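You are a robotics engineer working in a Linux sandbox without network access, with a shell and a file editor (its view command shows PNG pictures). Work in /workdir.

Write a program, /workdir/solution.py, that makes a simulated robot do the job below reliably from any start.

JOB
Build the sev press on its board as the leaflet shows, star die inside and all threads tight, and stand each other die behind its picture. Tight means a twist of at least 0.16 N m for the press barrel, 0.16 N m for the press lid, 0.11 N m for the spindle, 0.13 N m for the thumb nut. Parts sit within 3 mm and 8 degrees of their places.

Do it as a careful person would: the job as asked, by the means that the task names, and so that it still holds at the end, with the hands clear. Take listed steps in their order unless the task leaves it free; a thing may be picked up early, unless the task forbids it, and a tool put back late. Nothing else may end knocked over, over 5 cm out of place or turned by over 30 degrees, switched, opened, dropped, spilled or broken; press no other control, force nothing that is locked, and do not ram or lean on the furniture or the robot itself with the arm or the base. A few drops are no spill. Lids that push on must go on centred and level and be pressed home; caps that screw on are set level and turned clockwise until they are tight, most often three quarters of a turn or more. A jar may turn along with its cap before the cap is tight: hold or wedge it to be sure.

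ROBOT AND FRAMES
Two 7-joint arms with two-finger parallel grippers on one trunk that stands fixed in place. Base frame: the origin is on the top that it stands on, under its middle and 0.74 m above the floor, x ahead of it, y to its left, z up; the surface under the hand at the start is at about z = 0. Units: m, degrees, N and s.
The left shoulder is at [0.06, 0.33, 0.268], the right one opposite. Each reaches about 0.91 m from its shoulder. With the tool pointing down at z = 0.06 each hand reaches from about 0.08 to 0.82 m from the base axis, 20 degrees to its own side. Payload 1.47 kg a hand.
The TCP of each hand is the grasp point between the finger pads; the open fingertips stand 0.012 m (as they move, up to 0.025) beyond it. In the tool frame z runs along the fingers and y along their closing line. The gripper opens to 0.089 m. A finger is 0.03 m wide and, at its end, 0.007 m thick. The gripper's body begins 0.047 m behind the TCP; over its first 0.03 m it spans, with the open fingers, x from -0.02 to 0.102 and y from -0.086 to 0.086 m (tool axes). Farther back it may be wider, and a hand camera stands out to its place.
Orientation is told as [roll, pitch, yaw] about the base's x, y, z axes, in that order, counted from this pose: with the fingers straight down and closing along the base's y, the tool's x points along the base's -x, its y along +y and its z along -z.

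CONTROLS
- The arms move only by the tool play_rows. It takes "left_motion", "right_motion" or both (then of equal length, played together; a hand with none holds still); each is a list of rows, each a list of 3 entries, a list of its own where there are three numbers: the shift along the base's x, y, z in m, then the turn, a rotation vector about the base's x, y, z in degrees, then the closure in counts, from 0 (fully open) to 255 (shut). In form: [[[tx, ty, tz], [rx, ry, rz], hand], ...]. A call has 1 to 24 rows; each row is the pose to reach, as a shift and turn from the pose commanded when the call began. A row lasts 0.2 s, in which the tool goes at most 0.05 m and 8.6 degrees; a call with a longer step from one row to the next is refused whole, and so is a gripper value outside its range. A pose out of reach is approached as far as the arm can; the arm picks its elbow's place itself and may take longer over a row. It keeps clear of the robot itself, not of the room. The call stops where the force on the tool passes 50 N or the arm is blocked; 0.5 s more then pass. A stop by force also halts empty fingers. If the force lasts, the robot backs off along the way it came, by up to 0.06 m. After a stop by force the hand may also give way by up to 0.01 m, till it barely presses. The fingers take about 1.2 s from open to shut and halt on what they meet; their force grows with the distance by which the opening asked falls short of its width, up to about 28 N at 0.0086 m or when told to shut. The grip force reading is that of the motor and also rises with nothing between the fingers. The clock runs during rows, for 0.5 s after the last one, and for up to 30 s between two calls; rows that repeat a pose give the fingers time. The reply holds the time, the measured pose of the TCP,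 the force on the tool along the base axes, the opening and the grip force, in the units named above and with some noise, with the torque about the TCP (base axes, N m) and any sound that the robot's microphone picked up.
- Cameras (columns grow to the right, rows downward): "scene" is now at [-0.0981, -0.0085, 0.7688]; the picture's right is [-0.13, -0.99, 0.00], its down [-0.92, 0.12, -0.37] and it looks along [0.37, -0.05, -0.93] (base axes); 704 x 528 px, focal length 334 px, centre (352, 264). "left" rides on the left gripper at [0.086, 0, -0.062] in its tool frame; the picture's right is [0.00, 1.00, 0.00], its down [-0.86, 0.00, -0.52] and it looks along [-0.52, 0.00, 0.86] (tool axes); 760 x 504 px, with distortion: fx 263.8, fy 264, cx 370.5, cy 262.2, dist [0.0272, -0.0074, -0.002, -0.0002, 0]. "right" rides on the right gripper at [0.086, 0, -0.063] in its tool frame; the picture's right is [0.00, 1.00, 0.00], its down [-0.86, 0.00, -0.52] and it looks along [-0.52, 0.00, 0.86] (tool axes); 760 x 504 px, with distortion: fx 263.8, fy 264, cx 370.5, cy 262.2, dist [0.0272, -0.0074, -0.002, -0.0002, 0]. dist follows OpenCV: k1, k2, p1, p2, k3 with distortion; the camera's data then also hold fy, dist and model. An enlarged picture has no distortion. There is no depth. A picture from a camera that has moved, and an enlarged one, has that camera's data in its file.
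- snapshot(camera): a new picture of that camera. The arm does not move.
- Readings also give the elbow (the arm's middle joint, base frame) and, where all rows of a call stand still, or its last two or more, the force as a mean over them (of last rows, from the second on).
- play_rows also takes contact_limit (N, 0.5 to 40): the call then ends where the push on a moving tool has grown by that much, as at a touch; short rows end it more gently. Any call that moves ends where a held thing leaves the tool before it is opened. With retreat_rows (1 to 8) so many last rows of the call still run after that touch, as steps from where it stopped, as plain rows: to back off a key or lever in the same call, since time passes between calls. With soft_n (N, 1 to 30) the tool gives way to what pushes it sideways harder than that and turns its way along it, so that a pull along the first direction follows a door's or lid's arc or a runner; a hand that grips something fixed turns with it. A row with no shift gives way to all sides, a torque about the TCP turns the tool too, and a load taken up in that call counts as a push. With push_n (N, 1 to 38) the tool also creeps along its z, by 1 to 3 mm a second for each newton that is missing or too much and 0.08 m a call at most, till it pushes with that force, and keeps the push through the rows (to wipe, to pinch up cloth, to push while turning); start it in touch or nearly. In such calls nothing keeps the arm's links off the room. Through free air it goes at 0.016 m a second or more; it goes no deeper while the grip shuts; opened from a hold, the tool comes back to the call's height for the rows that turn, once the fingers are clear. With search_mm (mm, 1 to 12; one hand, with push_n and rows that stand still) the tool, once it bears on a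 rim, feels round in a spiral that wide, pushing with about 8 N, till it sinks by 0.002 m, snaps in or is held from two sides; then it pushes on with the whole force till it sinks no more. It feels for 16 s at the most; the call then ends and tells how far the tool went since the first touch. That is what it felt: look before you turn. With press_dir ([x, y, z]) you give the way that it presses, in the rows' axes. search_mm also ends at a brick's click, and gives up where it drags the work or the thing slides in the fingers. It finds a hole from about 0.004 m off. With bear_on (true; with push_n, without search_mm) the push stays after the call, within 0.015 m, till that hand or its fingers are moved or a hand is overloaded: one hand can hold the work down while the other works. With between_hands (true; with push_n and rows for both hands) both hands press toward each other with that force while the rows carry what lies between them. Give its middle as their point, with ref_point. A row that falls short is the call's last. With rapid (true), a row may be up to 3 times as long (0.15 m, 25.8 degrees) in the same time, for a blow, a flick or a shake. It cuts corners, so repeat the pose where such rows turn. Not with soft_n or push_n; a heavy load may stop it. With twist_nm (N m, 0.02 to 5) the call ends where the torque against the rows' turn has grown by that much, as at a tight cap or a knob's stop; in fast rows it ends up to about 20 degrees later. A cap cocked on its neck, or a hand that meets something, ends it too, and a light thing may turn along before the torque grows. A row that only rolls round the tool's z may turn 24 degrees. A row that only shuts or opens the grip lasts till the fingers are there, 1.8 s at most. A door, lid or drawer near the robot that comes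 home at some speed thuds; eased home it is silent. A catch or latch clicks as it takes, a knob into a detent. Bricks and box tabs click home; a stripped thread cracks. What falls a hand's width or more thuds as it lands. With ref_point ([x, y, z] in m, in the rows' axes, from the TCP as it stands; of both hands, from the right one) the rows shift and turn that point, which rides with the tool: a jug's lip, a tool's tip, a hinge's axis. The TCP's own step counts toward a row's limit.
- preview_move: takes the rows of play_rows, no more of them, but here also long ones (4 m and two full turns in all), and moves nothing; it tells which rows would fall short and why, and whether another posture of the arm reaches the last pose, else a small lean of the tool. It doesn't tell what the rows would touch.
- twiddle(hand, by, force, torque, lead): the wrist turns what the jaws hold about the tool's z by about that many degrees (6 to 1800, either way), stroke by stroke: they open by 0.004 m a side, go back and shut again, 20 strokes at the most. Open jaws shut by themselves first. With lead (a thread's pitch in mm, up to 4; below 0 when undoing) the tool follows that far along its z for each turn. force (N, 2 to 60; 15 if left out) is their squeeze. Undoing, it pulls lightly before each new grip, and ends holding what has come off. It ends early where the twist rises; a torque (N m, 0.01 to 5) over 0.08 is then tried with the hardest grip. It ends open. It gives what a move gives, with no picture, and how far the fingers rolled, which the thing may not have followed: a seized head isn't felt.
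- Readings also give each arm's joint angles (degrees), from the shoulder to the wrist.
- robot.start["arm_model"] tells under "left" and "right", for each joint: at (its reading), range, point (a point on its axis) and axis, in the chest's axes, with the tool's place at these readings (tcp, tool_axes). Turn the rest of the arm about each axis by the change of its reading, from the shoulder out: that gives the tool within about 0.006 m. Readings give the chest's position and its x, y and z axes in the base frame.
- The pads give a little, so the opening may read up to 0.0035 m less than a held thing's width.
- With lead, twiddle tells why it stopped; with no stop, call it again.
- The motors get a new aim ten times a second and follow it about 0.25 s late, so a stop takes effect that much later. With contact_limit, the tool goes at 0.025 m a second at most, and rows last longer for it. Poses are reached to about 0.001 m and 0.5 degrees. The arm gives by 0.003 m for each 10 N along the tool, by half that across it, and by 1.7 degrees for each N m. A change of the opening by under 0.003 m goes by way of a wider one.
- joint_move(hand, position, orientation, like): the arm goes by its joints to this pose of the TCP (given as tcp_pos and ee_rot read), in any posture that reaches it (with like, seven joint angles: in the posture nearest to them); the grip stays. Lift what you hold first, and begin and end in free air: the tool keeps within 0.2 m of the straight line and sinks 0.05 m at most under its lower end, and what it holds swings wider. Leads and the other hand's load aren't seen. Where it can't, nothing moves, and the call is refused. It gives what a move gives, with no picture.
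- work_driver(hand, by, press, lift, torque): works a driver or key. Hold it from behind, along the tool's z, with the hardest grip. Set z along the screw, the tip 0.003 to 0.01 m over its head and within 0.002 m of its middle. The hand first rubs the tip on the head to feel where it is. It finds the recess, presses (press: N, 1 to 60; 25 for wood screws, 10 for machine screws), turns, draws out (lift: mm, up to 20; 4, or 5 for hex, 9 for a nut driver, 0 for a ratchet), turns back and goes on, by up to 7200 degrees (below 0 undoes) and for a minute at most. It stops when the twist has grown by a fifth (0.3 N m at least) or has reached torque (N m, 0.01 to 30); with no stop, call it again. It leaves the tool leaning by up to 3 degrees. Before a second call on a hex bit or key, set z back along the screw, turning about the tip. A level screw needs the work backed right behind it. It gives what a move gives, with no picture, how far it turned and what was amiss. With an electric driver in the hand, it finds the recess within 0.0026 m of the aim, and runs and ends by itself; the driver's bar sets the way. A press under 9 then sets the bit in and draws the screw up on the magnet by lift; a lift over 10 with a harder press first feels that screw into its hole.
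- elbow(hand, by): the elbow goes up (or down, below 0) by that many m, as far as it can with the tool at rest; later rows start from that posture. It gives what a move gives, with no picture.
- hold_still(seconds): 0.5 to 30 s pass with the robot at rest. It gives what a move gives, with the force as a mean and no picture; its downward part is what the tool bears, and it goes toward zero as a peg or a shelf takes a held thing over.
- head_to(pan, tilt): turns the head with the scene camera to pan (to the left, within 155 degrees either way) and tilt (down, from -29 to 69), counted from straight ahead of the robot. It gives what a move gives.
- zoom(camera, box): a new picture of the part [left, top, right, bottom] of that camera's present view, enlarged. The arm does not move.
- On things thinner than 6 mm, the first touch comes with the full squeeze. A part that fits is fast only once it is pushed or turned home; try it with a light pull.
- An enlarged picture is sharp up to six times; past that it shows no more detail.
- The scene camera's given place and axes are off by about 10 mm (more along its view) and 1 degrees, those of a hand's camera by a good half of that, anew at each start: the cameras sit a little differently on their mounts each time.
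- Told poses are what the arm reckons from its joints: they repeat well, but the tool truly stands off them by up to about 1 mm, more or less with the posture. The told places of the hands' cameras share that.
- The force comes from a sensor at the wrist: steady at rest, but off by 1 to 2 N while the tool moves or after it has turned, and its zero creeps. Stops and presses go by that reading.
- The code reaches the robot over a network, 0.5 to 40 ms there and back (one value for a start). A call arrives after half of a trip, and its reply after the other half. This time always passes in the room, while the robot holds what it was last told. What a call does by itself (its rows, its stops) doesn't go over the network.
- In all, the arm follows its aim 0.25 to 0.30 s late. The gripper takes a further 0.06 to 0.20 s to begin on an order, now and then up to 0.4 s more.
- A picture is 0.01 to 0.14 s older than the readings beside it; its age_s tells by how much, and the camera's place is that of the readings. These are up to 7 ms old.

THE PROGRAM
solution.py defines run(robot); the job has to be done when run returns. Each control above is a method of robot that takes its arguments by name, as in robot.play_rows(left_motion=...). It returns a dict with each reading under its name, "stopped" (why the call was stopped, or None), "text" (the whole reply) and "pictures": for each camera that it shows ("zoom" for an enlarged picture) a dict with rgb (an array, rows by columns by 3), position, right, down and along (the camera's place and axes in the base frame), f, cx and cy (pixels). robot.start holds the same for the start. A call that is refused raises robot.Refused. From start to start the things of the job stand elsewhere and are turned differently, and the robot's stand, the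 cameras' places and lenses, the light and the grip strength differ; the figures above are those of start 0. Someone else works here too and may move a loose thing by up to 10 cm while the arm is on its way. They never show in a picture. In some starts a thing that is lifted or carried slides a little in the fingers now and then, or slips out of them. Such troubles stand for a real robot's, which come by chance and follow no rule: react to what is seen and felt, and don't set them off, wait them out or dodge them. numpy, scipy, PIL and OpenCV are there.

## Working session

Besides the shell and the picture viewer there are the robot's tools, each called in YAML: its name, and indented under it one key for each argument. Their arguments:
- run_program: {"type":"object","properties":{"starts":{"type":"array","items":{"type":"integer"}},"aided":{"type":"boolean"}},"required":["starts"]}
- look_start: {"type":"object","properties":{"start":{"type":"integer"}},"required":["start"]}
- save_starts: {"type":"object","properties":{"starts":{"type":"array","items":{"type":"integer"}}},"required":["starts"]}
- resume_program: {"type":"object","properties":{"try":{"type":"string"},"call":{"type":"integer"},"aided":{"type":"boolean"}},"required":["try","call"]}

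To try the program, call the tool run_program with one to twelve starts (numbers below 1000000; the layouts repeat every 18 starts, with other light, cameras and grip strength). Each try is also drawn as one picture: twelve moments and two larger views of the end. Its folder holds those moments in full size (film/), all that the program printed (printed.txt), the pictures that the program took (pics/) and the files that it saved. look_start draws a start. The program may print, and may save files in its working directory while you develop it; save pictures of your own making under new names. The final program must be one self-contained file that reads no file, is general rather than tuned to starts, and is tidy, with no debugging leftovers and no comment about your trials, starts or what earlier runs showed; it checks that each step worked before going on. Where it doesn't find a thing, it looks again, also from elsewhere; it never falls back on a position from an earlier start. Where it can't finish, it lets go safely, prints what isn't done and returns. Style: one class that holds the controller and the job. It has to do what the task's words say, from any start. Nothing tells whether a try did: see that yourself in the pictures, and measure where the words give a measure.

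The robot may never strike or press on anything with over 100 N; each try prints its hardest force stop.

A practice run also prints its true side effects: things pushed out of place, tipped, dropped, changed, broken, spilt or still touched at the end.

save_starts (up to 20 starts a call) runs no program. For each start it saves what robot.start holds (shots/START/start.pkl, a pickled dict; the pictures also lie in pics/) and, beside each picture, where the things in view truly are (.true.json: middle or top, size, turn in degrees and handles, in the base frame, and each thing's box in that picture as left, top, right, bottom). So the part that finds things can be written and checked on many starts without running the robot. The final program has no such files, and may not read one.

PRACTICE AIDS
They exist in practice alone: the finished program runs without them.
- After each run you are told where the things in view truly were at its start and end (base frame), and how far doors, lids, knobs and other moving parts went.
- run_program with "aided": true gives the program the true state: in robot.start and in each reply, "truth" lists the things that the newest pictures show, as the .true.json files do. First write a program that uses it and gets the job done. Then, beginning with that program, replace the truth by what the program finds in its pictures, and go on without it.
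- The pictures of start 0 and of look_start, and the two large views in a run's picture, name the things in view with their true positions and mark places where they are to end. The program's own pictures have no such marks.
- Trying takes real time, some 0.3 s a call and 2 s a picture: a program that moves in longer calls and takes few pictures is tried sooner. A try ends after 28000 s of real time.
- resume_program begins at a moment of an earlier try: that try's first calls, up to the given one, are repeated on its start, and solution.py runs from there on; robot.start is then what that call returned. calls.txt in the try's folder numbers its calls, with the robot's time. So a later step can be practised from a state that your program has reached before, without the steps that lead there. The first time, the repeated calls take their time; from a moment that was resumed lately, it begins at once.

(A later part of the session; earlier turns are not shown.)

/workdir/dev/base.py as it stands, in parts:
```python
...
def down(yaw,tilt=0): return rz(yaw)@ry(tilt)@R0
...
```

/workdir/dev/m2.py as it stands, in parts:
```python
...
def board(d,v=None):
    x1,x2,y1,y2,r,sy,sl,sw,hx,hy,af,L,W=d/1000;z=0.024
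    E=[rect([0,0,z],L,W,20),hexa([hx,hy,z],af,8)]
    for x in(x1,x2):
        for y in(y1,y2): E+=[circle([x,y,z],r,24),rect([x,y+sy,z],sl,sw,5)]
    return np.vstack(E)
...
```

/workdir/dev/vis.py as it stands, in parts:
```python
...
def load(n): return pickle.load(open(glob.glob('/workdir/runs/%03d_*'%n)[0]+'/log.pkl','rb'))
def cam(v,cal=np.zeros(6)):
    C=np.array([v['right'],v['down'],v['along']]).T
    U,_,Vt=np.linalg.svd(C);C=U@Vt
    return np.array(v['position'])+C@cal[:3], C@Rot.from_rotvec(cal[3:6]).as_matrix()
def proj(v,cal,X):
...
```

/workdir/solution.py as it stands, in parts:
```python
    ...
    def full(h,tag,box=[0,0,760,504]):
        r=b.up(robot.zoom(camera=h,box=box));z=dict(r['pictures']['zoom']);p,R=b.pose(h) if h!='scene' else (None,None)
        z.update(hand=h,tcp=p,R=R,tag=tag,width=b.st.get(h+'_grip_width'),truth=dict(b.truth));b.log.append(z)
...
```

View /workdir/pics/m.png

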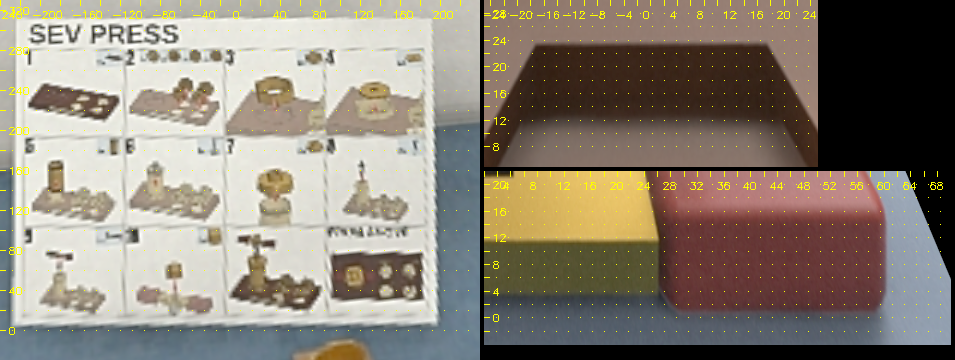

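```bash
mkdir -p /workdir/src; cd /workdir/src; cat > a_geometry.py <<'E'
"""Builds the sev press on its board, as its leaflet shows, with two arms.

Every thing of the job has a small model (edges, solids, colours). The models are found in the
pictures by colour and then fitted to the edges. The cameras are calibrated on the board. Each part
is measured where it stands, again in the fingers, and once more where it was put.

Poses are 4 x 4 matrices in the base frame, in metres; the models are written in millimetres.
"""
import itertools

import cv2
import numpy as np
from scipy.optimize import linear_sum_assignment
from scipy.spatial.transform import Rotation

MM = 0.001
UP = np.array([0.0, 0.0, 1.0])


# ---------------------------------------------------------------- poses

def pose(place=(0, 0, 0), axes=np.eye(3)):
    result = np.eye(4)
    result[:3, :3], result[:3, 3] = axes, place
    return result


def shift(x=0.0, y=0.0, z=0.0):
    return pose((x, y, z))


def turn(axis, degrees):
    return pose(axes=Rotation.from_euler(axis, degrees, degrees=True).as_matrix())


def inverse(a):
    return pose(-a[:3, :3].T @ a[:3, 3], a[:3, :3].T)


def carry(a, points):
    return points @ a[:3, :3].T + a[:3, 3]


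def nudged(a, step):
    """The pose shifted by step[:3] and turned about its own origin by step[3:] (radians)."""
    return pose(a[:3, 3] + step[:3], Rotation.from_rotvec(step[3:]).as_matrix() @ a[:3, :3])


def step_between(a, b):
    """The step that nudges pose a to pose b."""
    return np.r_[b[:3, 3] - a[:3, 3], Rotation.from_matrix(b[:3, :3] @ a[:3, :3].T).as_rotvec()]


def wrap(degrees, period=360):
    return (degrees + period / 2) % period - period / 2


def yaw_of(a):
    return np.degrees(np.arctan2(a[1, 0], a[0, 0]))


def angle_between(a, b):
    return np.degrees(np.arccos(np.clip(a @ b, -1, 1)))


def pointing_down(place, yaw):
    """The tool's pose with its fingers straight down."""
    return pose(place) @ turn("z", yaw) @ turn("y", 180)


def tool_yaw(a):
    return wrap(yaw_of(a) + 180)


E
cat > b_models.py <<'E'
# ---------------------------------------------------------------- models
# An edge is an array of samples (point, tangent). A solid is (pose, half sizes, bore), a box where
# the bore is None and else a cylinder or tube about its z.

def circle(radius, z, x=0.0, y=0.0, count=40):
    a = (np.arange(count) + 0.5) * 2 * np.pi / count
    return np.c_[(x + radius * np.cos(a)) * MM, (y + radius * np.sin(a)) * MM, np.full(count, z * MM),
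                 -np.sin(a), np.cos(a), np.zeros(count)]


def line(a, b, count):
    a, b = np.array(a, float) * MM, np.array(b, float) * MM
    along = (np.arange(count)[:, None] + 1.0) / (count + 1)
    return np.c_[a + along * (b - a), np.tile((b - a) / np.linalg.norm(b - a), (count, 1))]


def polygon(corners, z, spacing):
    corners = [np.r_[c, z] for c in corners]
    return np.vstack([line(a, b, max(1, round(np.linalg.norm(b - a) / spacing)))
                      for a, b in zip(corners, corners[1:] + corners[:1])])


def rectangle(length, width, z, spacing, x=0.0, y=0.0):
    signs = ((-1, -1), (1, -1), (1, 1), (-1, 1))
    return polygon([(x + i * length / 2, y + j * width / 2) for i, j in signs], z, spacing)


def around(radius, count, first=0.0):
    return [(radius * np.cos(a), radius * np.sin(a)) for a in np.radians(first + np.arange(count) * 360 / count)]


def hexagon(across, z, x=0.0):
    return polygon([(x + i, j) for i, j in around(across / np.sqrt(3), 6)], z, 5)


def moved(a, edges):
    return np.c_[carry(a, edges[:, :3]), edges[:, 3:] @ a[:3, :3].T]


def box(x, y, z):
    """A box between these bounds."""
    bounds = np.array([x, y, z], float) * MM
    return pose(bounds.mean(1)), np.abs(bounds[:, 1] - bounds[:, 0]) / 2, None


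def tube(radius, z, bore=0.0, x=0.0, y=0.0):
    return (shift(x * MM, y * MM, (z[0] + z[1]) / 2 * MM),
            np.array([radius, radius, (z[1] - z[0]) / 2]) * MM, bore * MM)


def model(edges, solids, paint=(), limbs=(), period=0):
    """paint: (colour, samples) to find it by; limbs: (radius, from z, to z) of its round walls;
    period: the turn about z after which it looks the same, 0 if it is round."""
    skin = np.vstack([skin_of(solid) for solid in solids])
    middle = (skin.min(0) + skin.max(0)) / 2
    return dict(edges=np.vstack(edges), solids=solids, limbs=limbs, period=period, skin=skin, middle=middle,
                paint=[(colour, np.vstack(samples)[:, :3]) for colour, samples in paint],
                radius=np.linalg.norm(skin - middle, axis=1).max())


def skin_of(solid, spacing=0.012):
    """Points spread over a solid's outside."""
    at, half, bore = solid
    grid = [np.linspace(-h, h, 2 + int(2 * h / spacing)) for h in half]
    if bore is None:
        points = np.array(list(itertools.product(*grid)))
        points = points[(np.abs(points) > half - 1e-9).any(1)]
    else:
        points = np.array([(x, y, z) for x, y in around(half[0], 12) for z in grid[2]])
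    return carry(at, points)


def distance(solids, points):
    """How far points are outside the nearest of these solids; below 0 within one."""
    nearest = np.full(points.shape[:-1], np.inf)
    for at, half, bore in solids:
        local = (points - at[:3, 3]) @ at[:3, :3]
        if bore is None:
            out = np.abs(local) - half
        else:
            r = np.hypot(local[..., 0], local[..., 1])
            out = np.stack([np.maximum(r - half[0], bore - r if bore else -1), np.abs(local[..., 2]) - half[2]], -1)
        nearest = np.minimum(nearest, np.linalg.norm(np.maximum(out, 0), axis=-1) + np.minimum(out.max(-1), 0))
    return nearest


def placed(at, solids):
    return [(at @ a, half, bore) for a, half, bore in solids]


def holes(radius, middles, z, count):
    return np.vstack([circle(radius, z, x, y, count) for x, y in middles])


def die_pattern(name, z):
    """The outlines of a die's holes on its face at z; y is up when it stands."""
    if name == "three hole die":
        return holes(4.5, around(11, 3, 90), z, 16)
    if name == "coarse die":
        return holes(3, [(0, 0)] + around(13, 6), z, 10)
    if name == "fine die":
        return holes(1.1, [(0, 0)] + around(6, 6) + around(11.5, 12) + around(17.2, 18), z, 4)
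    if name == "ribbon die":
        return np.vstack([rectangle(30, 2.4, z, 2.5, y=y) for y in (-7, 7)])
    return polygon([c for pair in zip(around(9, 6), around(4, 6, 30)) for c in pair], z, 2.5)


def die_model(pattern=()):
    return model([circle(25.4, -1.5, count=56), circle(25.4, 1.5, count=56), *pattern], [tube(25.4, (-1.5, 1.5))],
                 paint=[("warm", [circle(20, 0, count=12)]), ("table", [circle(33, 0, count=12)])],
                 period=60 if pattern else 0)


def leaflet_model():
    lean = shift(y=-0.0965) @ turn("x", 63)
    margins = [line((-200, 4, 0), (200, 4, 0), 14)] + [line((x, 0, 0), (x, 280, 0), 6) for x in (-204, 204)]
    beside = [line((-200, -112, 0), (200, -112, 0), 14)] + [line((x, -100, 0), (x, -70, 40), 4) for x in (-226, 226)]
    behind = [box((-210, 210), (-90 + z / 2, 96), (0, z)) for z in range(30, 266, 45)]
    return model([moved(lean, rectangle(420, 297, 0, 12, y=148.5))],
                 placed(lean, [box((-210, 210), (0, 297), (-4, 0))]) + behind,
                 paint=[("grey", [moved(lean, m) for m in margins]), ("table", beside)], period=360)


SPARE_DIES = ("fine die", "coarse die", "ribbon die", "three hole die")
PICTURES = [(x, y) for y in (14.9, -42.1) for x in (25, 92)]
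SLOTS = [(x, y + 25.1) for x, y in PICTURES]
POCKET = -65
STANDING = turn("x", 90)

MODELS = {
    "board": model(
        [rectangle(260, 130, 24, 8), hexagon(60.1, 24, POCKET), holes(17.2, PICTURES, 24, 24)]
        + [rectangle(45.5, 3.9, 24, 5, x, y) for x, y in SLOTS],
        [box((-130, 130), (-65, 65), (0, 24))],
        paint=[("warm", [rectangle(236, 106, 24, 35)]), ("bright", [holes(9, PICTURES, 24, 4)]),
               ("table", [rectangle(300, 170, 15, 45)])], period=360),
    "leaflet": leaflet_model(),
    "die holder": model(
        [rectangle(70, 220, 18, 6)], [box((-35, 35), (-110, 110), (0, 18))],
        paint=[("warm", [rectangle(54, 204, 18, 25)]), ("table", [rectangle(104, 254, 12, 30)])], period=180),
    "parts holder": model(
        [rectangle(80, 150, 12, 5), circle(12, 40, y=40, count=16)],
        [box((-40, 40), (-75, 75), (0, 12)), tube(12, (12, 40), y=40), tube(15, (12, 24), y=-40)],
        paint=[("warm", [rectangle(64, 134, 12, 20)]), ("brass", [circle(17, 26, y=-40, count=8)]),
               ("table", [rectangle(110, 180, 8, 25)])], period=360),
    "cross handle": model(
        [rectangle(52.2, 22.2, 11.8, 3), rectangle(8.9, 8.9, 11.8, 1.5)]
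        + [line((-26, y, 3.8), (26, y, 3.8), 10) for y in (-11.1, 11.1)]
        + [rectangle(35, 21, z, 6, x) for x in (-44, 44) for z in (0.6, 15.4)],
        [box((-26, 26), (-11, 11), (4, 11.7)), box((-61.5, -26.5), (-10.5, 10.5), (0.6, 15.4)),
         box((26.5, 61.5), (-10.5, 10.5), (0.6, 15.4))],
        paint=[("red", [rectangle(24, 8, 12, 12, x) for x in (-44, 44)]), ("brass", [rectangle(40, 14, 11, 14)]),
               ("table", [rectangle(144, 46, 8, 20)])], period=180),
    "press barrel": model(
        [circle(22.8, 93.6, count=56), circle(25, 95, count=40), circle(25.8, 1, count=40)],
        [tube(25.7, (1, 93.6), 22.9)], limbs=[(25.9, 14, 82)],
        paint=[("warm", [circle(24, 94, count=12)]), ("warm", [line((0, 0, 0), (0, 0, 70), 6)]),
               ("table", [circle(38, 90, count=16), circle(38, 5, count=16)])]),
    "die ring": model(
        [hexagon(59, 20), hexagon(59, 0), circle(27.5, 20), circle(21, 3)],
        [tube(29.5, (0, 20), 27.3), tube(29.5, (0, 3), 21)],
        paint=[("warm", [circle(28.5, 18, count=12)]), ("table", [circle(6, 8, count=4)]),
               ("table", [circle(46, 10, count=16)])], period=60),
    "press lid": model(
        [circle(30, 15.7, count=56), circle(30, 0), circle(12.2, 27.8, count=20), circle(6.8, 27.8, count=16),
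         circle(5.3, 26, count=20)],
        [tube(30, (0, 15.7)), tube(12.2, (15.7, 26), 5.3), tube(12.2, (26, 27.8), 6.8)], limbs=[(30, 2, 14)],
        paint=[("warm", [circle(24, 14, count=12), circle(14, 16, count=8)]), ("brass", [circle(20, 16, count=8)]),
               ("table", [circle(42, 9, count=16)])]),
    "piston": model(
        [circle(22.1, 7.8, count=56), circle(22.1, 0, count=24), circle(6, 73, count=16), circle(7, 71.9, count=16)],
        [tube(22.1, (0, 7.8)), tube(7, (7.8, 71.9))], limbs=[(7, 12, 68)],
        paint=[("grey", [circle(15, 8, count=12)]), ("table", [circle(32, 5, count=16)])]),
    "thumb nut": model(
        [circle(12.5, 15.6), circle(8, 19.6, count=24), circle(12.5, 0)],
        [tube(12.5, (0, 15.6)), tube(8, (15.6, 19.6))], limbs=[(12.5, 2, 14)],
        paint=[("brass", [circle(5, 18, count=6)]), ("table", [circle(26, 10, count=16)])]),
    "spindle": model(
        [circle(10.8, 82), circle(10.8, 68), circle(2.1, 100, count=12)],
        [tube(5, (0, 68)), tube(10.8, (68, 82)), box((-4, 4), (-4, 4), (82, 89)), tube(3, (89, 99))],
        limbs=[(10.9, 69, 81), (4.6, 2, 66), (2.8, 90, 99)],
        paint=[("grey", [circle(6, 80, count=6)]), ("table", [circle(20, 78, count=12)])]),
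    "star die": die_model([die_pattern("star die", 1.5)]),
    **{name: die_model() for name in SPARE_DIES},
}


def finger_tip(opening):
    """How far the fingertips stand beyond the TCP: they swing on links 55 mm long."""
    return np.sqrt(0.055 ** 2 - (opening / 2 - 0.009) ** 2) - 0.030


def hand_solids(opening):
    """The gripper and its camera in the tool's frame."""
    tip, y = finger_tip(opening) / MM, opening / 2 / MM
    solids = [box((-20, 20), (-62 - y * 0.54, 62 + y * 0.54), (-77, -42)), box((-42, 42), (-60, 60), (-170, -60))]
    for side in (-1, 1):
        solids += [box((-15, 15), (side * y, side * (y + 7)), (tip - 18, tip)),
                   box((-15, 15), (side * y, side * (y + 13)), (tip - 42, tip - 18)),
                   box((-18, 18), (side * y, side * (y + 22)), (tip - 56, tip - 42)),
                   box((-18, 18), (side * y, side * (y + 38)), (tip - 72, tip - 56))]
    return solids


CAMERA_SOLID = box((40, 102), (-25, 25), (-110, -47))


E
cat > c_vision.py <<'E'
# ---------------------------------------------------------------- pictures
# A view is a dict: rgb, camera (its pose: right, down, along), f and centre, and what is worked
# out from the picture when it is first needed.

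def told_camera(picture):
    axes = np.array([picture["right"], picture["down"], picture["along"]]).T
    return pose(picture["position"], Rotation.from_matrix(axes).as_matrix())


def pixels(view, seen):
    """The pixels of points that are given in the camera's frame."""
    return seen[..., :2] / np.maximum(seen[..., 2:], 1e-3) * view["f"] + view["centre"]


def project(view, points):
    return pixels(view, carry(inverse(view["camera"]), points))


def inside(view, at, margin=3):
    height, width = view["rgb"].shape[:2]
    return (at[..., 0] > margin) & (at[..., 0] < width - margin) & (at[..., 1] > margin) & (at[..., 1] < height - margin)


def pixel_size(view, point):
    return max(carry(inverse(view["camera"]), point)[2], 0.02) / view["f"]


def sample(image, at):
    at = np.clip(at, -9, 9999).astype(np.float32)
    return np.concatenate([cv2.remap(image, part[..., 0], part[..., 1], cv2.INTER_LINEAR)
                           for part in np.array_split(at, 1 + len(at) // 30000)])


def smooth(view):
    if "smooth" not in view:
        view["smooth"] = cv2.GaussianBlur(16 * np.sqrt(view["rgb"].astype(np.float32)), (0, 0), 0.9)
    return view["smooth"]


def edge_field(view, blur):
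    """Two channels that tell, by doubled angles, how clear an edge is at each pixel and how it runs."""
    if "field" not in view:
        gx, gy = (cv2.Sobel(smooth(view), cv2.CV_32F, *order) / 8 for order in ((1, 0), (0, 1)))
        xx, yy, xy = (gx * gx).sum(2), (gy * gy).sum(2), (gx * gy).sum(2)
        view["field"] = np.dstack([xx - yy, 2 * xy]) / (xx + yy + 9)[..., None]
    return cv2.GaussianBlur(view["field"], (0, 0), blur)


def colours(view):
    """For each colour, how well each pixel matches it, judged against the table's own colour."""
    if "colours" not in view:
        log = np.log(cv2.GaussianBlur(view["rgb"].astype(np.float32), (0, 0), 0.8) + 8)
        tones = np.dstack([log[..., 0] - log[..., 2], log[..., 1] - log[..., 2], log.mean(2)])
        spots = project(view, np.array([(x, y, 0) for x in np.arange(0, 0.62, 0.01) for y in np.arange(-0.6, 0.6, 0.01)]))
        spots = spots[inside(view, spots)]
        table = sample(tones, spots[None])[0] if len(spots) > 50 else tones[::9, ::9].reshape(-1, 3)
        tones -= np.median(table[table[:, 0] <= np.percentile(table[:, 0], 10) + 0.15], axis=0)
        warmth, yellow, light = np.moveaxis(tones, 2, 0)

        def ramp(value, nought, one):
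            return np.clip((value - nought) / (one - nought), 0, 1).astype(np.float32)

        warm, share = ramp(warmth, 0.45, 0.7), yellow / np.maximum(warmth, 0.3)
        view["colours"] = dict(
            table=ramp(np.abs(warmth), 0.28, 0.16), warm=warm, brass=warm * ramp(share, 0.52, 0.6),
            red=ramp(warmth, 0.45, 0.6) * ramp(share, 0.42, 0.33), bright=ramp(light, 0.1, 0.4) * ramp(warmth, 0.25, 0.4),
            grey=ramp(warmth, 0.17, 0.28) * ramp(warmth, 0.75, 0.55) * ramp(light, -0.3, 0))
    return view["colours"]


def outline(shape, at, eye):
    """A model's edges at this pose, with the lines where its round walls turn away from the eye."""
    edges = [shape["edges"]]
    x, y, _ = carry(inverse(at), eye) / MM
    for radius, low, high in shape["limbs"]:
        if np.hypot(x, y) > 1.2 * radius:
            for side in (-1, 1):
                a = np.arctan2(y, x) + side * np.arccos(radius / np.hypot(x, y))
                foot = radius * np.cos(a), radius * np.sin(a)
                edges.append(line((*foot, low), (*foot, high), 3 + round((high - low) / 6)))
    return moved(at, np.vstack(edges))


def in_sight(view, points, own, others):
    """Which points are in the picture and hidden neither by their own solids nor by others."""
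    rays = view["camera"][:3, 3] - points
    lengths = np.linalg.norm(rays, axis=1)
    steps = np.geomspace(0.001, min(0.35, max(lengths.min() - 0.03, 0.01)), 48)
    along = points[:, None] + (rays / lengths[:, None])[:, None] * steps[:, None]
    middle = along.mean(0)
    spread = np.linalg.norm(along - middle, axis=2).max(0)
    others = [solid for solid in others if (distance([solid], middle) < spread + 0.003).any()]
    return (inside(view, project(view, points)) & (distance(own, along) > -0.3 * MM).all(1)
            & (distance(others, along) > np.minimum(0.05 * steps, 1.5 * MM) - 0.5 * MM).all(1))


def visible_edges(view, shape, at, others):
    """The edge samples that the view shows, in the model's own frame."""
    edges = outline(shape, at, view["camera"][:3, 3])
    return moved(inverse(at), edges[in_sight(view, edges[:, :3], placed(at, shape["solids"]), others)])


def normals(view, edges):
    along = project(view, edges[:, :3] + 1e-4 * edges[:, 3:]) - project(view, edges[:, :3])
    along /= np.linalg.norm(along, axis=1)[:, None] + 1e-12
    return np.c_[along[:, 1], -along[:, 0]]


def edge_score(view, edges, offsets, field):
    """How well these edges lie on the picture's edges, for each of the offsets."""
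    x, y = normals(view, edges).T
    seen = carry(inverse(view["camera"]), edges[:, :3]) + (offsets @ view["camera"][:3, :3])[:, None]
    found = sample(field, pixels(view, seen))
    return (found[..., 0] * (x * x - y * y) + found[..., 1] * 2 * x * y).mean(1)


def paint_score(view, shape, at, offsets):
    """How well a model's colours match the picture, for each of the offsets."""
    score = np.ones(len(offsets))
    for colour, points in shape["paint"]:
        seen = carry(inverse(view["camera"]) @ at, points) + (offsets @ view["camera"][:3, :3])[:, None]
        score *= sample(colours(view)[colour], pixels(view, seen)).mean(1)
    return score


def square_grid(reach, step):
    ticks = np.arange(-int(reach / step), int(reach / step) + 1) * step
    return np.array([(x, y, 0) for x in ticks for y in ticks])


def search_edges(view, edges, at, reach, swing, plane=np.eye(3)):
    """The pose, within reach along the plane and within swing degrees about its normal, that fits best."""
    size = pixel_size(view, carry(at, edges[:, :3].mean(0)))
    arm = np.linalg.norm(np.cross(edges[:, :3] @ at[:3, :3].T, plane[:, 2]), axis=1).max()
    edges = edges[::1 + len(edges) // 160]
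    while True:
        step = max(reach / 12, 1.5 * size)
        angle = np.degrees(1.5 * step / arm)
        offsets, field, trials = square_grid(reach, step) @ plane.T, edge_field(view, step / size / 2), []
        for k in range(-int(swing / angle), int(swing / angle) + 1):
            turned = nudged(at, np.r_[0, 0, 0, plane[:, 2] * np.radians(k * angle)])
            scores = edge_score(view, moved(turned, edges), offsets, field)
            trials.append((scores.max(), pose(offsets[scores.argmax()]) @ turned))
        at = max(trials, key=lambda trial: trial[0])[1]
        if step <= 3 * size:
            return at
        reach, swing = 2.5 * step, min(swing, 1.5 * angle)


def match_edges(view, edges, reach):
    """For each sample the gap in pixels to the picture's edge (nan if none), and how it changes
    as the sample shifts."""
    at, across = project(view, edges[:, :3]), normals(view, edges)
    along = np.c_[-across[:, 1], across[:, 0]]
    steps = np.arange(-reach - 1.5, reach + 1.6, 0.5)
    profile = sum(sample(smooth(view), (at + k * along)[:, None] + across[:, None] * steps[:, None]) for k in (-1.5, 0, 1.5))
    slope = np.linalg.norm(profile[:, 2:] - profile[:, :-2], axis=2) / 3
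    before, peak, after, steps = slope[:, :-2], slope[:, 1:-1], slope[:, 2:], steps[2:-2]
    merit = np.sqrt(peak) * np.exp(-0.5 * (steps / reach) ** 2) * ((peak >= before) & (peak >= after) & (peak > 2.5))
    best = np.arange(len(at)), merit.argmax(1)
    gap = steps[best[1]] + 0.25 * (before - after)[best] / np.minimum((before - 2 * peak + after)[best], -1e-6)
    seen = carry(inverse(view["camera"]), edges[:, :3])
    change = np.c_[across, -(across * seen[:, :2]).sum(1) / seen[:, 2]] * view["f"] / seen[:, 2:]
    return np.where(merit[best] > 0, gap, np.nan), change @ view["camera"][:3, :3].T


def edge_equations(view, edges, about, reach):
    """Weighted normal equations for the step about a point that brings the edges onto the picture's."""
    gap, change = match_edges(view, edges, reach)
    found, gap = ~np.isnan(gap), np.nan_to_num(gap)
    rows = np.c_[change, np.cross(edges[:, :3] - about, change)]
    weights = found / (1 + (gap / (0.3 * reach)) ** 2) ** 2 * min(1, 60 / len(edges)) / (0.25 * reach) ** 2
    return rows.T * weights @ rows, rows.T * weights @ gap


def tolerance(view, point):
    """How many pixels an edge may be off its model and still count."""
    return max(1.2, 0.3 * MM / pixel_size(view, point))


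def fit_edges(view, edges, at, prior, slack):
    """Refines a pose; slack tells how far it may stray from the prior (a 6 x 6 covariance).
    Gives the pose and the share of the edges that the picture bears out."""
    near = tolerance(view, carry(at, edges[:, :3].mean(0)))
    stiffness = np.linalg.inv(slack)
    for reach in np.array([4, 4, 3, 3, 2, 2, 1.6, 1.6]) * near:
        matrix, vector = edge_equations(view, moved(at, edges), at[:3, 3], reach)
        at = nudged(at, np.linalg.solve(matrix + stiffness, vector + stiffness @ step_between(at, prior)))
    gap, _ = match_edges(view, moved(at, edges), 1.6 * near)
    return at, np.mean(np.abs(np.nan_to_num(gap, nan=99)) < near)


def slack_of(millimetres, degrees, axes=np.eye(3)):
    """A covariance from the likely errors along and about these axes."""
    both = np.kron(np.eye(2), axes)
    return both @ np.diag(np.r_[np.array(millimetres) * MM, np.radians(degrees)] ** 2) @ both.T


def candidates(view, shape, rests, spots, count):
    """The poses on these spots where a model's colours match best, for each way it may rest."""
    spots = spots[inside(view, project(view, spots + shape["middle"][2] * UP))]
    found = []
    for rest, period in rests if len(spots) else ():
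        angle = max(np.degrees(0.008 / shape["radius"]), 3)
        for yaw in np.arange(0, period, angle) if period else [0]:
            at = turn("z", yaw) @ rest
            scores = paint_score(view, shape, at, spots)
            found += [(scores[i], pose(spots[i]) @ at) for i in np.argsort(-scores)[:60] if scores[i] > 0.12]
    best = []
    for score, at in sorted(found, key=lambda item: -item[0]):
        if len(best) < count and all(np.linalg.norm(at[:3, 3] - other[:3, 3]) > 0.4 * shape["radius"] for other in best):
            best.append(at)
    return best


def detect(view, shape, rests, spots, others, depth_error):
    """The best match of a model in a view, as (merit, pose), or None."""
    best = None
    for guess in candidates(view, shape, rests, spots, 4):
        edges = visible_edges(view, shape, guess, others)
        if len(edges) < 0.25 * len(shape["edges"]) or distance(others, carry(guess, shape["middle"])) < 0:
            continue
        at = search_edges(view, edges, guess, 0.012, np.degrees(0.016 / shape["radius"]))
        at, share = fit_edges(view, edges, at, at, slack_of((5, 5, depth_error), (0.3, 0.3, 5)))
        eye = view["camera"][:3, 3]
        merit = share * paint_score(view, shape, at, np.zeros((1, 3)))[0] ** 0.5
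        at[:3, 3] = eye + (at[:3, 3] - eye) * (eye[2] - guess[2, 3]) / (eye[2] - at[2, 3])
        if best is None or merit > best[0]:
            best = merit, at
    return best


E
cd ../dev; cat > build.sh <<'E'
#!/bin/bash
cat /workdir/src/*.py > /workdir/dev/job.py
E
chmod +x build.sh; ./build.sh; cat > t1.py <<'E'
from job import *
import pickle,json,time,sys
TN={'board':'press board','leaflet':'sev press leaflet'}
def mkview(p): return dict(rgb=p['rgb'],camera=told_camera(p),f=p['f'],centre=np.array([p['cx'],p['cy']])-.5)
for s in range(18):
    v=mkview(pickle.load(open(f'../shots/{s}/start.pkl','rb'))['pictures']['scene']);T={t['name']:t for t in json.load(open(f'../shots/{s}/pics/000_scene.true.json'))['things']}
    others=[];o=[];t0=time.time()
    for n in list(MODELS)[:10]:
        sh=MODELS[n];st=np.clip(sh['radius']/8,0.004,0.01)
        spots=square_grid(0.7,st)+[0.3,0,0];spots=spots[(spots[:,0]>-0.12)&(spots[:,0]<0.76)]
        r=detect(v,sh,[(np.eye(4),sh['period'])],spots,others,8)
        t=T[TN.get(n,n)]
        if r is None: o.append(f'{n[-6:]} NONE');continue
        e=np.linalg.norm(r[1][:2,3]-t['centre'][:2])*1000;ey=wrap(yaw_of(r[1])-t['yaw'],sh['period']) if sh['period'] else 0
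        o.append(f"{n[-6:]} {r[0]:.2f}"+(f" ERR{e:.0f},{ey:.0f}" if e>35 or abs(ey)>5 else ''))
        if r[0]>0.3: others+=placed(r[1],sh['solids'])
    print(s,f'{time.time()-t0:.0f}s',' | '.join(o))
E
python3 t1.py
```

```text
0 15s board 0.88 | eaflet 0.69 | holder 0.97 | holder 0.76 | handle 1.00 | barrel 0.69 | e ring 0.90 | ss lid 0.94 | piston 0.93 | mb nut 0.88
1 16s board 0.82 | eaflet 0.71 | holder 0.96 | holder 0.87 | handle 0.83 | barrel 0.63 | e ring 0.87 ERR23,7 | ss lid 0.88 | piston 0.88 | mb nut 0.83
2 16s board 0.86 | eaflet 0.71 | holder 0.95 | holder 0.90 | handle 0.98 | barrel 0.59 | e ring 0.92 | ss lid 0.93 | piston 0.88 | mb nut 0.86
3 16s board 0.86 | eaflet 0.74 | holder 0.90 | holder 0.32 ERR130,176 | handle 0.94 | barrel 0.56 | e ring 0.83 | ss lid 0.95 | piston 0.88 | mb nut 0.73
4 15s board 0.83 | eaflet 0.59 | holder 0.91 | holder 0.92 | handle 0.93 | barrel 0.69 | e ring 0.90 | ss lid 0.75 | piston 0.84 | mb nut 0.85
5 14s board 0.85 | eaflet 0.74 | holder NONE | holder 0.36 | handle 0.97 | barrel 0.38 ERR116,0 | e ring 0.16 ERR287,-17 | ss lid 0.97 | piston 0.87 | mb nut 0.93
6 16s board 0.82 | eaflet 0.77 | holder 0.92 | holder 0.89 | handle 0.89 | barrel 0.78 | e ring 0.89 | ss lid 0.45 ERR207,0 | piston 0.94 | mb nut 0.64
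7 15s board 0.88 | eaflet 0.68 | holder 0.95 | holder 0.90 | handle 0.95 | barrel 0.55 | e ring 0.88 | ss lid 0.97 | piston 0.87 | mb nut 0.86
8 15s board 0.87 | eaflet 0.51 | holder 0.96 | holder 0.94 | handle 1.00 | barrel 0.55 | e ring 0.93 | ss lid 0.95 | piston 0.88 | mb nut 0.86
9 14s board 0.86 | eaflet 0.62 | holder 0.92 | holder 0.92 | handle 0.94 | barrel 0.54 | e ring 0.74 | ss lid 0.91 | piston 0.89 | mb nut 0.84
10 12s board 0.86 | eaflet 0.70 | holder 0.97 | holder 0.87 | handle 0.90 | barrel 0.54 | e ring 0.92 | ss lid 0.88 | piston 0.94 | mb nut 0.84
11 13s board 0.89 | eaflet 0.68 | holder 0.98 | holder 0.84 | handle 0.98 | barrel 0.70 | e ring 0.82 | ss lid 0.88 | piston 0.89 | mb nut 0.91
12 13s board 0.86 | eaflet 0.52 | holder 0.69 | holder 0.92 | handle 0.91 | barrel 0.65 | e ring 0.89 | ss lid 0.91 | piston 0.88 | mb nut 0.91
13 14s board 0.83 | eaflet 0.69 | holder 0.95 | holder 0.46 ERR158,-12 | handle 0.99 | barrel 0.62 | e ring 0.93 | ss lid 0.98 | piston 0.88 | mb nut 0.86
14 14s board 0.89 | eaflet 0.63 | holder 0.98 | holder 0.94 | handle 0.94 | barrel 0.60 | e ring 0.85 | ss lid 0.92 | piston 0.88 | mb nut 0.81
15 14s board 0.84 | eaflet 0.65 | holder 0.93 | holder 0.92 | handle 0.95 | barrel 0.58 | e ring 0.81 | ss lid 0.90 | piston 0.88 | mb nut 0.89
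16 14s board 0.86 | eaflet 0.50 | holder 0.71 | holder 0.53 ERR192,-158 | handle 0.92 | barrel 0.81 | e ring 0.91 | ss lid 0.98 | piston 0.94 | mb nut 0.81
17 14s board 0.87 | eaflet 0.77 | holder 0.98 | holder 0.90 | handle 0.90 | barrel 0.70 | e ring 0.84 ERR19,6 | ss lid 0.91 | piston 0.91 | mb nut 0.90
```

```bash
cd /workdir/src; cat > d_arm.py <<'E'
# ---------------------------------------------------------------- the arms

def spin(axis, radians):
    cross = np.array([[0, -axis[2], axis[1]], [axis[2], 0, -axis[0]], [-axis[1], axis[0], 0]])
    return np.eye(3) + np.sin(radians) * cross + (1 - np.cos(radians)) * cross @ cross


def arm_chain(arm, angles):
    """The tool's pose, and the joints' points and axes, at these joint angles."""
    a, points, axes = arm["chest"], [], []
    for point, axis, angle in zip(arm["point"], arm["axis"], np.radians(angles - arm["at"])):
        points.append(carry(a, point))
        axes.append(a[:3, :3] @ axis)
        turned = spin(axis, angle)
        a = a @ pose(point - turned @ point, turned)
    return a @ arm["tool"], np.array(points), np.array(axes)


def arm_solve(arm, target, angles, wrist=None):
    """Joint angles near the given ones for this tool pose, with joint 5 near wrist if that is
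    given; None if there are none. The joints' ranges aren't heeded."""
    angles = np.array(angles, float)
    for _ in range(60):
        tool, points, axes = arm_chain(arm, angles)
        miss = step_between(tool, target) * [1, 1, 1, 0.3, 0.3, 0.3]
        jacobian = np.r_[np.cross(axes, tool[:3, 3] - points).T, 0.3 * axes.T]
        if wrist is not None:
            jacobian = np.r_[jacobian, [[0, 0, 0.002, 0, 0, 0, 0], [0, 0, 0, 0, 0.006, 0, 0]]]
            miss = np.r_[miss, np.radians([-0.002 * angles[2], 0.006 * (wrist - angles[4])])]
        step = np.degrees(np.linalg.solve(jacobian.T @ jacobian + 2e-5 * np.eye(7), jacobian.T @ miss))
        angles += step * min(1, 20 / (np.abs(step).max() + 1e-9))
        if np.abs(step).max() < 0.1:
            break
    return angles if np.linalg.norm(miss[:6]) < 0.002 else None


def joint_room(arm, angles):
    """How many degrees each joint is from the end of its range."""
    return np.minimum(angles - arm["range"][:, 0], arm["range"][:, 1] - angles)


def segment_points(a, b, count):
    return a + np.linspace(0, 1, count)[:, None] * (b - a)


def between(a, b, length, degrees):
    """Evenly spaced poses from a (left out) to b."""
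    step = step_between(a, b)
    count = max(1, int(np.ceil(max(np.linalg.norm(step[:3]) / length, np.degrees(np.linalg.norm(step[3:])) / degrees) - 1e-6)))
    return [nudged(a, step * (i + 1) / count) for i in range(count)]


def along(start, waypoints, length, degrees):
    return [p for a, b in zip([start] + waypoints, waypoints) for p in between(a, b, length, degrees)]


def as_rows(start, poses, closure):
    steps = [step_between(start, p) for p in poses]
    return [[s[:3].tolist(), np.degrees(s[3:]).tolist(), closure] for s in steps]


E
cd ../dev; ./build.sh; cat > t2.py <<'E'
from job import *
import pickle,time
from vis import load
np.set_printoptions(precision=0,suppress=True,linewidth=200)
st=pickle.load(open('../shots/0/start.pkl','rb'))
def mk(m): return dict(point=np.array(m['point']),axis=np.array(m['axis'])/np.linalg.norm(m['axis'],axis=1)[:,None],at=np.array(m['at']),range=np.array(m['range']),tool=pose(m['tcp'],Rotation.from_matrix(np.array(m['tool_axes']).T).as_matrix()),chest=shift(z=.268))
arm=mk(st['arm_model']['right'])
L=load(4)
for a,b in list(zip(L,L[1:]))[:9]+list(zip(L,L[1:]))[12:17]:
    q=np.array(a['q'])
    for p in between(pose(a['tcp'],a['R']),pose(b['tcp'],b['R']),.04,10): q=arm_solve(arm,p,q)
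    print(np.array(a['q']),'->',np.array(b['q']),q)
t=time.time()
for r in(.11,.135,.175,.21):
  for w in(0,50,90,120,150):
    T=pointing_down([.06+r,-.33,.025],180)
    q=arm_solve(arm,T,[0,-20,0,160,w,25*np.cos(np.radians(w)),0],w)
    if q is not None:
        _,P,_=arm_chain(arm,q);print(r,w,q,P[3]*1000,P[4]*1000)
print(time.time()-t)
E
python3 t2.py
```

```text
[ 60. -40.   0. 157.   0.  63.   1.] -> [ 47. -40.  12. 156.   9.  64.  52.] [ 47. -41.  12. 157.   9.  64.  52.]
[ 47. -40.  12. 156.   9.  64.  52.] -> [ 34. -43.  24. 156.  18.  66. 104.] [ 34. -43.  24. 156.  18.  66. 104.]
[ 34. -43.  24. 156.  18.  66. 104.] -> [ 35. -47.  23. 174.  21.  52.  98.] [ 35. -47.  23. 174.  21.  52.  98.]
[ 35. -47.  23. 174.  21.  52.  98.] -> [ 46. -44.   9. 175.   8.  50.  47.] [ 45. -44.   9. 175.   9.  50.  46.]
[ 46. -44.   9. 175.   8.  50.  47.] -> [ 57. -44.  -5. 175.  -5.  50.  -4.] [ 56. -44.  -5. 175.  -4.  50.  -5.]
[ 57. -44.  -5. 175.  -5.  50.  -4.] -> [ 67. -45. -18. 174. -16.  51. -55.] [ 67. -46. -18. 174. -17.  51. -55.]
[ 67. -45. -18. 174. -16.  51. -55.] -> [ 72. -15.  -6. 156.  -3.  40. -22.] [ 73. -16.  -8. 156.  -3.  40. -22.]
[ 72. -15.  -6. 156.  -3.  40. -22.] -> [ 61. -15.   6. 155.   2.  40.  64.] [ 60. -15.   6. 155.   3.  40.  64.]
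[ 61. -15.   6. 155.   2.  40.  64.] -> [ 51. -16.  16. 156.   7.  40. 141.] [ 50. -16.  17. 156.   7.  40. 140.]
[  5. -39.  -0. 173.   0.  46.   5.] -> [ -8. -62.  20. 180.  19.  63.  82.] [ -8. -62.  20. 179.  19.  63.  82.]
[ -8. -62.  20. 180.  19.  63.  82.] -> [-26. -38.  -1. 158.  -0.  60.  63.] [-31. -38.   3. 158.   2.  60.  61.]
[-26. -38.  -1. 158.  -0.  60.  63.] -> [-25. -28.   2. 155.   1.  52.  66.] [-25. -28.   2. 155.   1.  52.  66.]
[-25. -28.   2. 155.   1.  52.  66.] -> [ -8. -29. -15. 155.  -9.  53. -16.] [ -8. -29. -15. 155.  -9.  53. -16.]
[ -8. -29. -15. 155.  -9.  53. -16.] -> [  9. -32. -32. 155. -20.  55. -97.] [  9. -32. -32. 155. -20.  55. -97.]
0.11 120 [ 83. -36. -56. 180. 124. -36. -97.] [  86. -483.  522.] [ 179. -255.  272.]
0.11 150 [  52.  -17.  -36.  173.  153.  -23. -138.] [  57. -385.  560.] [ 226. -279.  272.]
0.135 0 [  0. -76.  -0. 198.   0.  58.   0.] [-213. -330.  388.] [ 119. -330.  272.]
0.135 50 [ -1. -74.  41. 197.  46.  61. -13.] [-210. -293.  388.] [ 121. -313.  272.]
0.135 90 [-11. -84.  77. 194.  79.  81. -25.] [-215. -225.  309.] [ 126. -298.  272.]
0.135 120 [  87.  -32.  -64.  174.  123.  -35. -102.] [ 100. -468.  529.] [ 211. -256.  272.]
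0.135 150 [  61.  -13.  -49.  168.  154.  -23. -142.] [  79. -377.  561.] [ 255. -283.  272.]
0.175 0 [  0. -37.  -0. 188.   0.  29.   0.] [ -76. -330.  533.] [ 159. -330.  272.]
0.175 50 [-17. -40.  40. 186.  45.  36. -24.] [ -79. -251.  519.] [ 166. -299.  272.]
0.175 90 [-41. -71.  79. 182.  80.  71. -43.] [-113. -112.  373.] [ 179. -278.  272.]
0.175 120 [  97.  -31.  -78.  167.  121.  -36. -105.] [ 128. -466.  524.] [ 255. -257.  272.]
0.175 150 [  92.  -13.  -79.  161.  148.  -25. -138.] [ 113. -385.  556.] [ 291. -279.  272.]
0.21 0 [  0. -24.  -0. 181.   0.  23.   0.] [ -11. -330.  557.] [ 194. -330.  272.]
0.21 50 [-29. -28.  46. 179.  44.  29. -27.] [ -15. -245.  543.] [ 202. -295.  272.]
0.21 90 [-56. -74.  85. 174.  83.  74. -50.] [-53. -69. 356.] [ 221. -272.  272.]
0.21 120 [ 105.  -35.  -88.  160.  118.  -40. -107.] [ 154. -475.  510.] [ 292. -257.  272.]
0.21 150 [ 110.  -17.  -98.  155.  142.  -28. -133.] [ 141. -398.  546.] [ 322. -275.  272.]
0.17737722396850586
```

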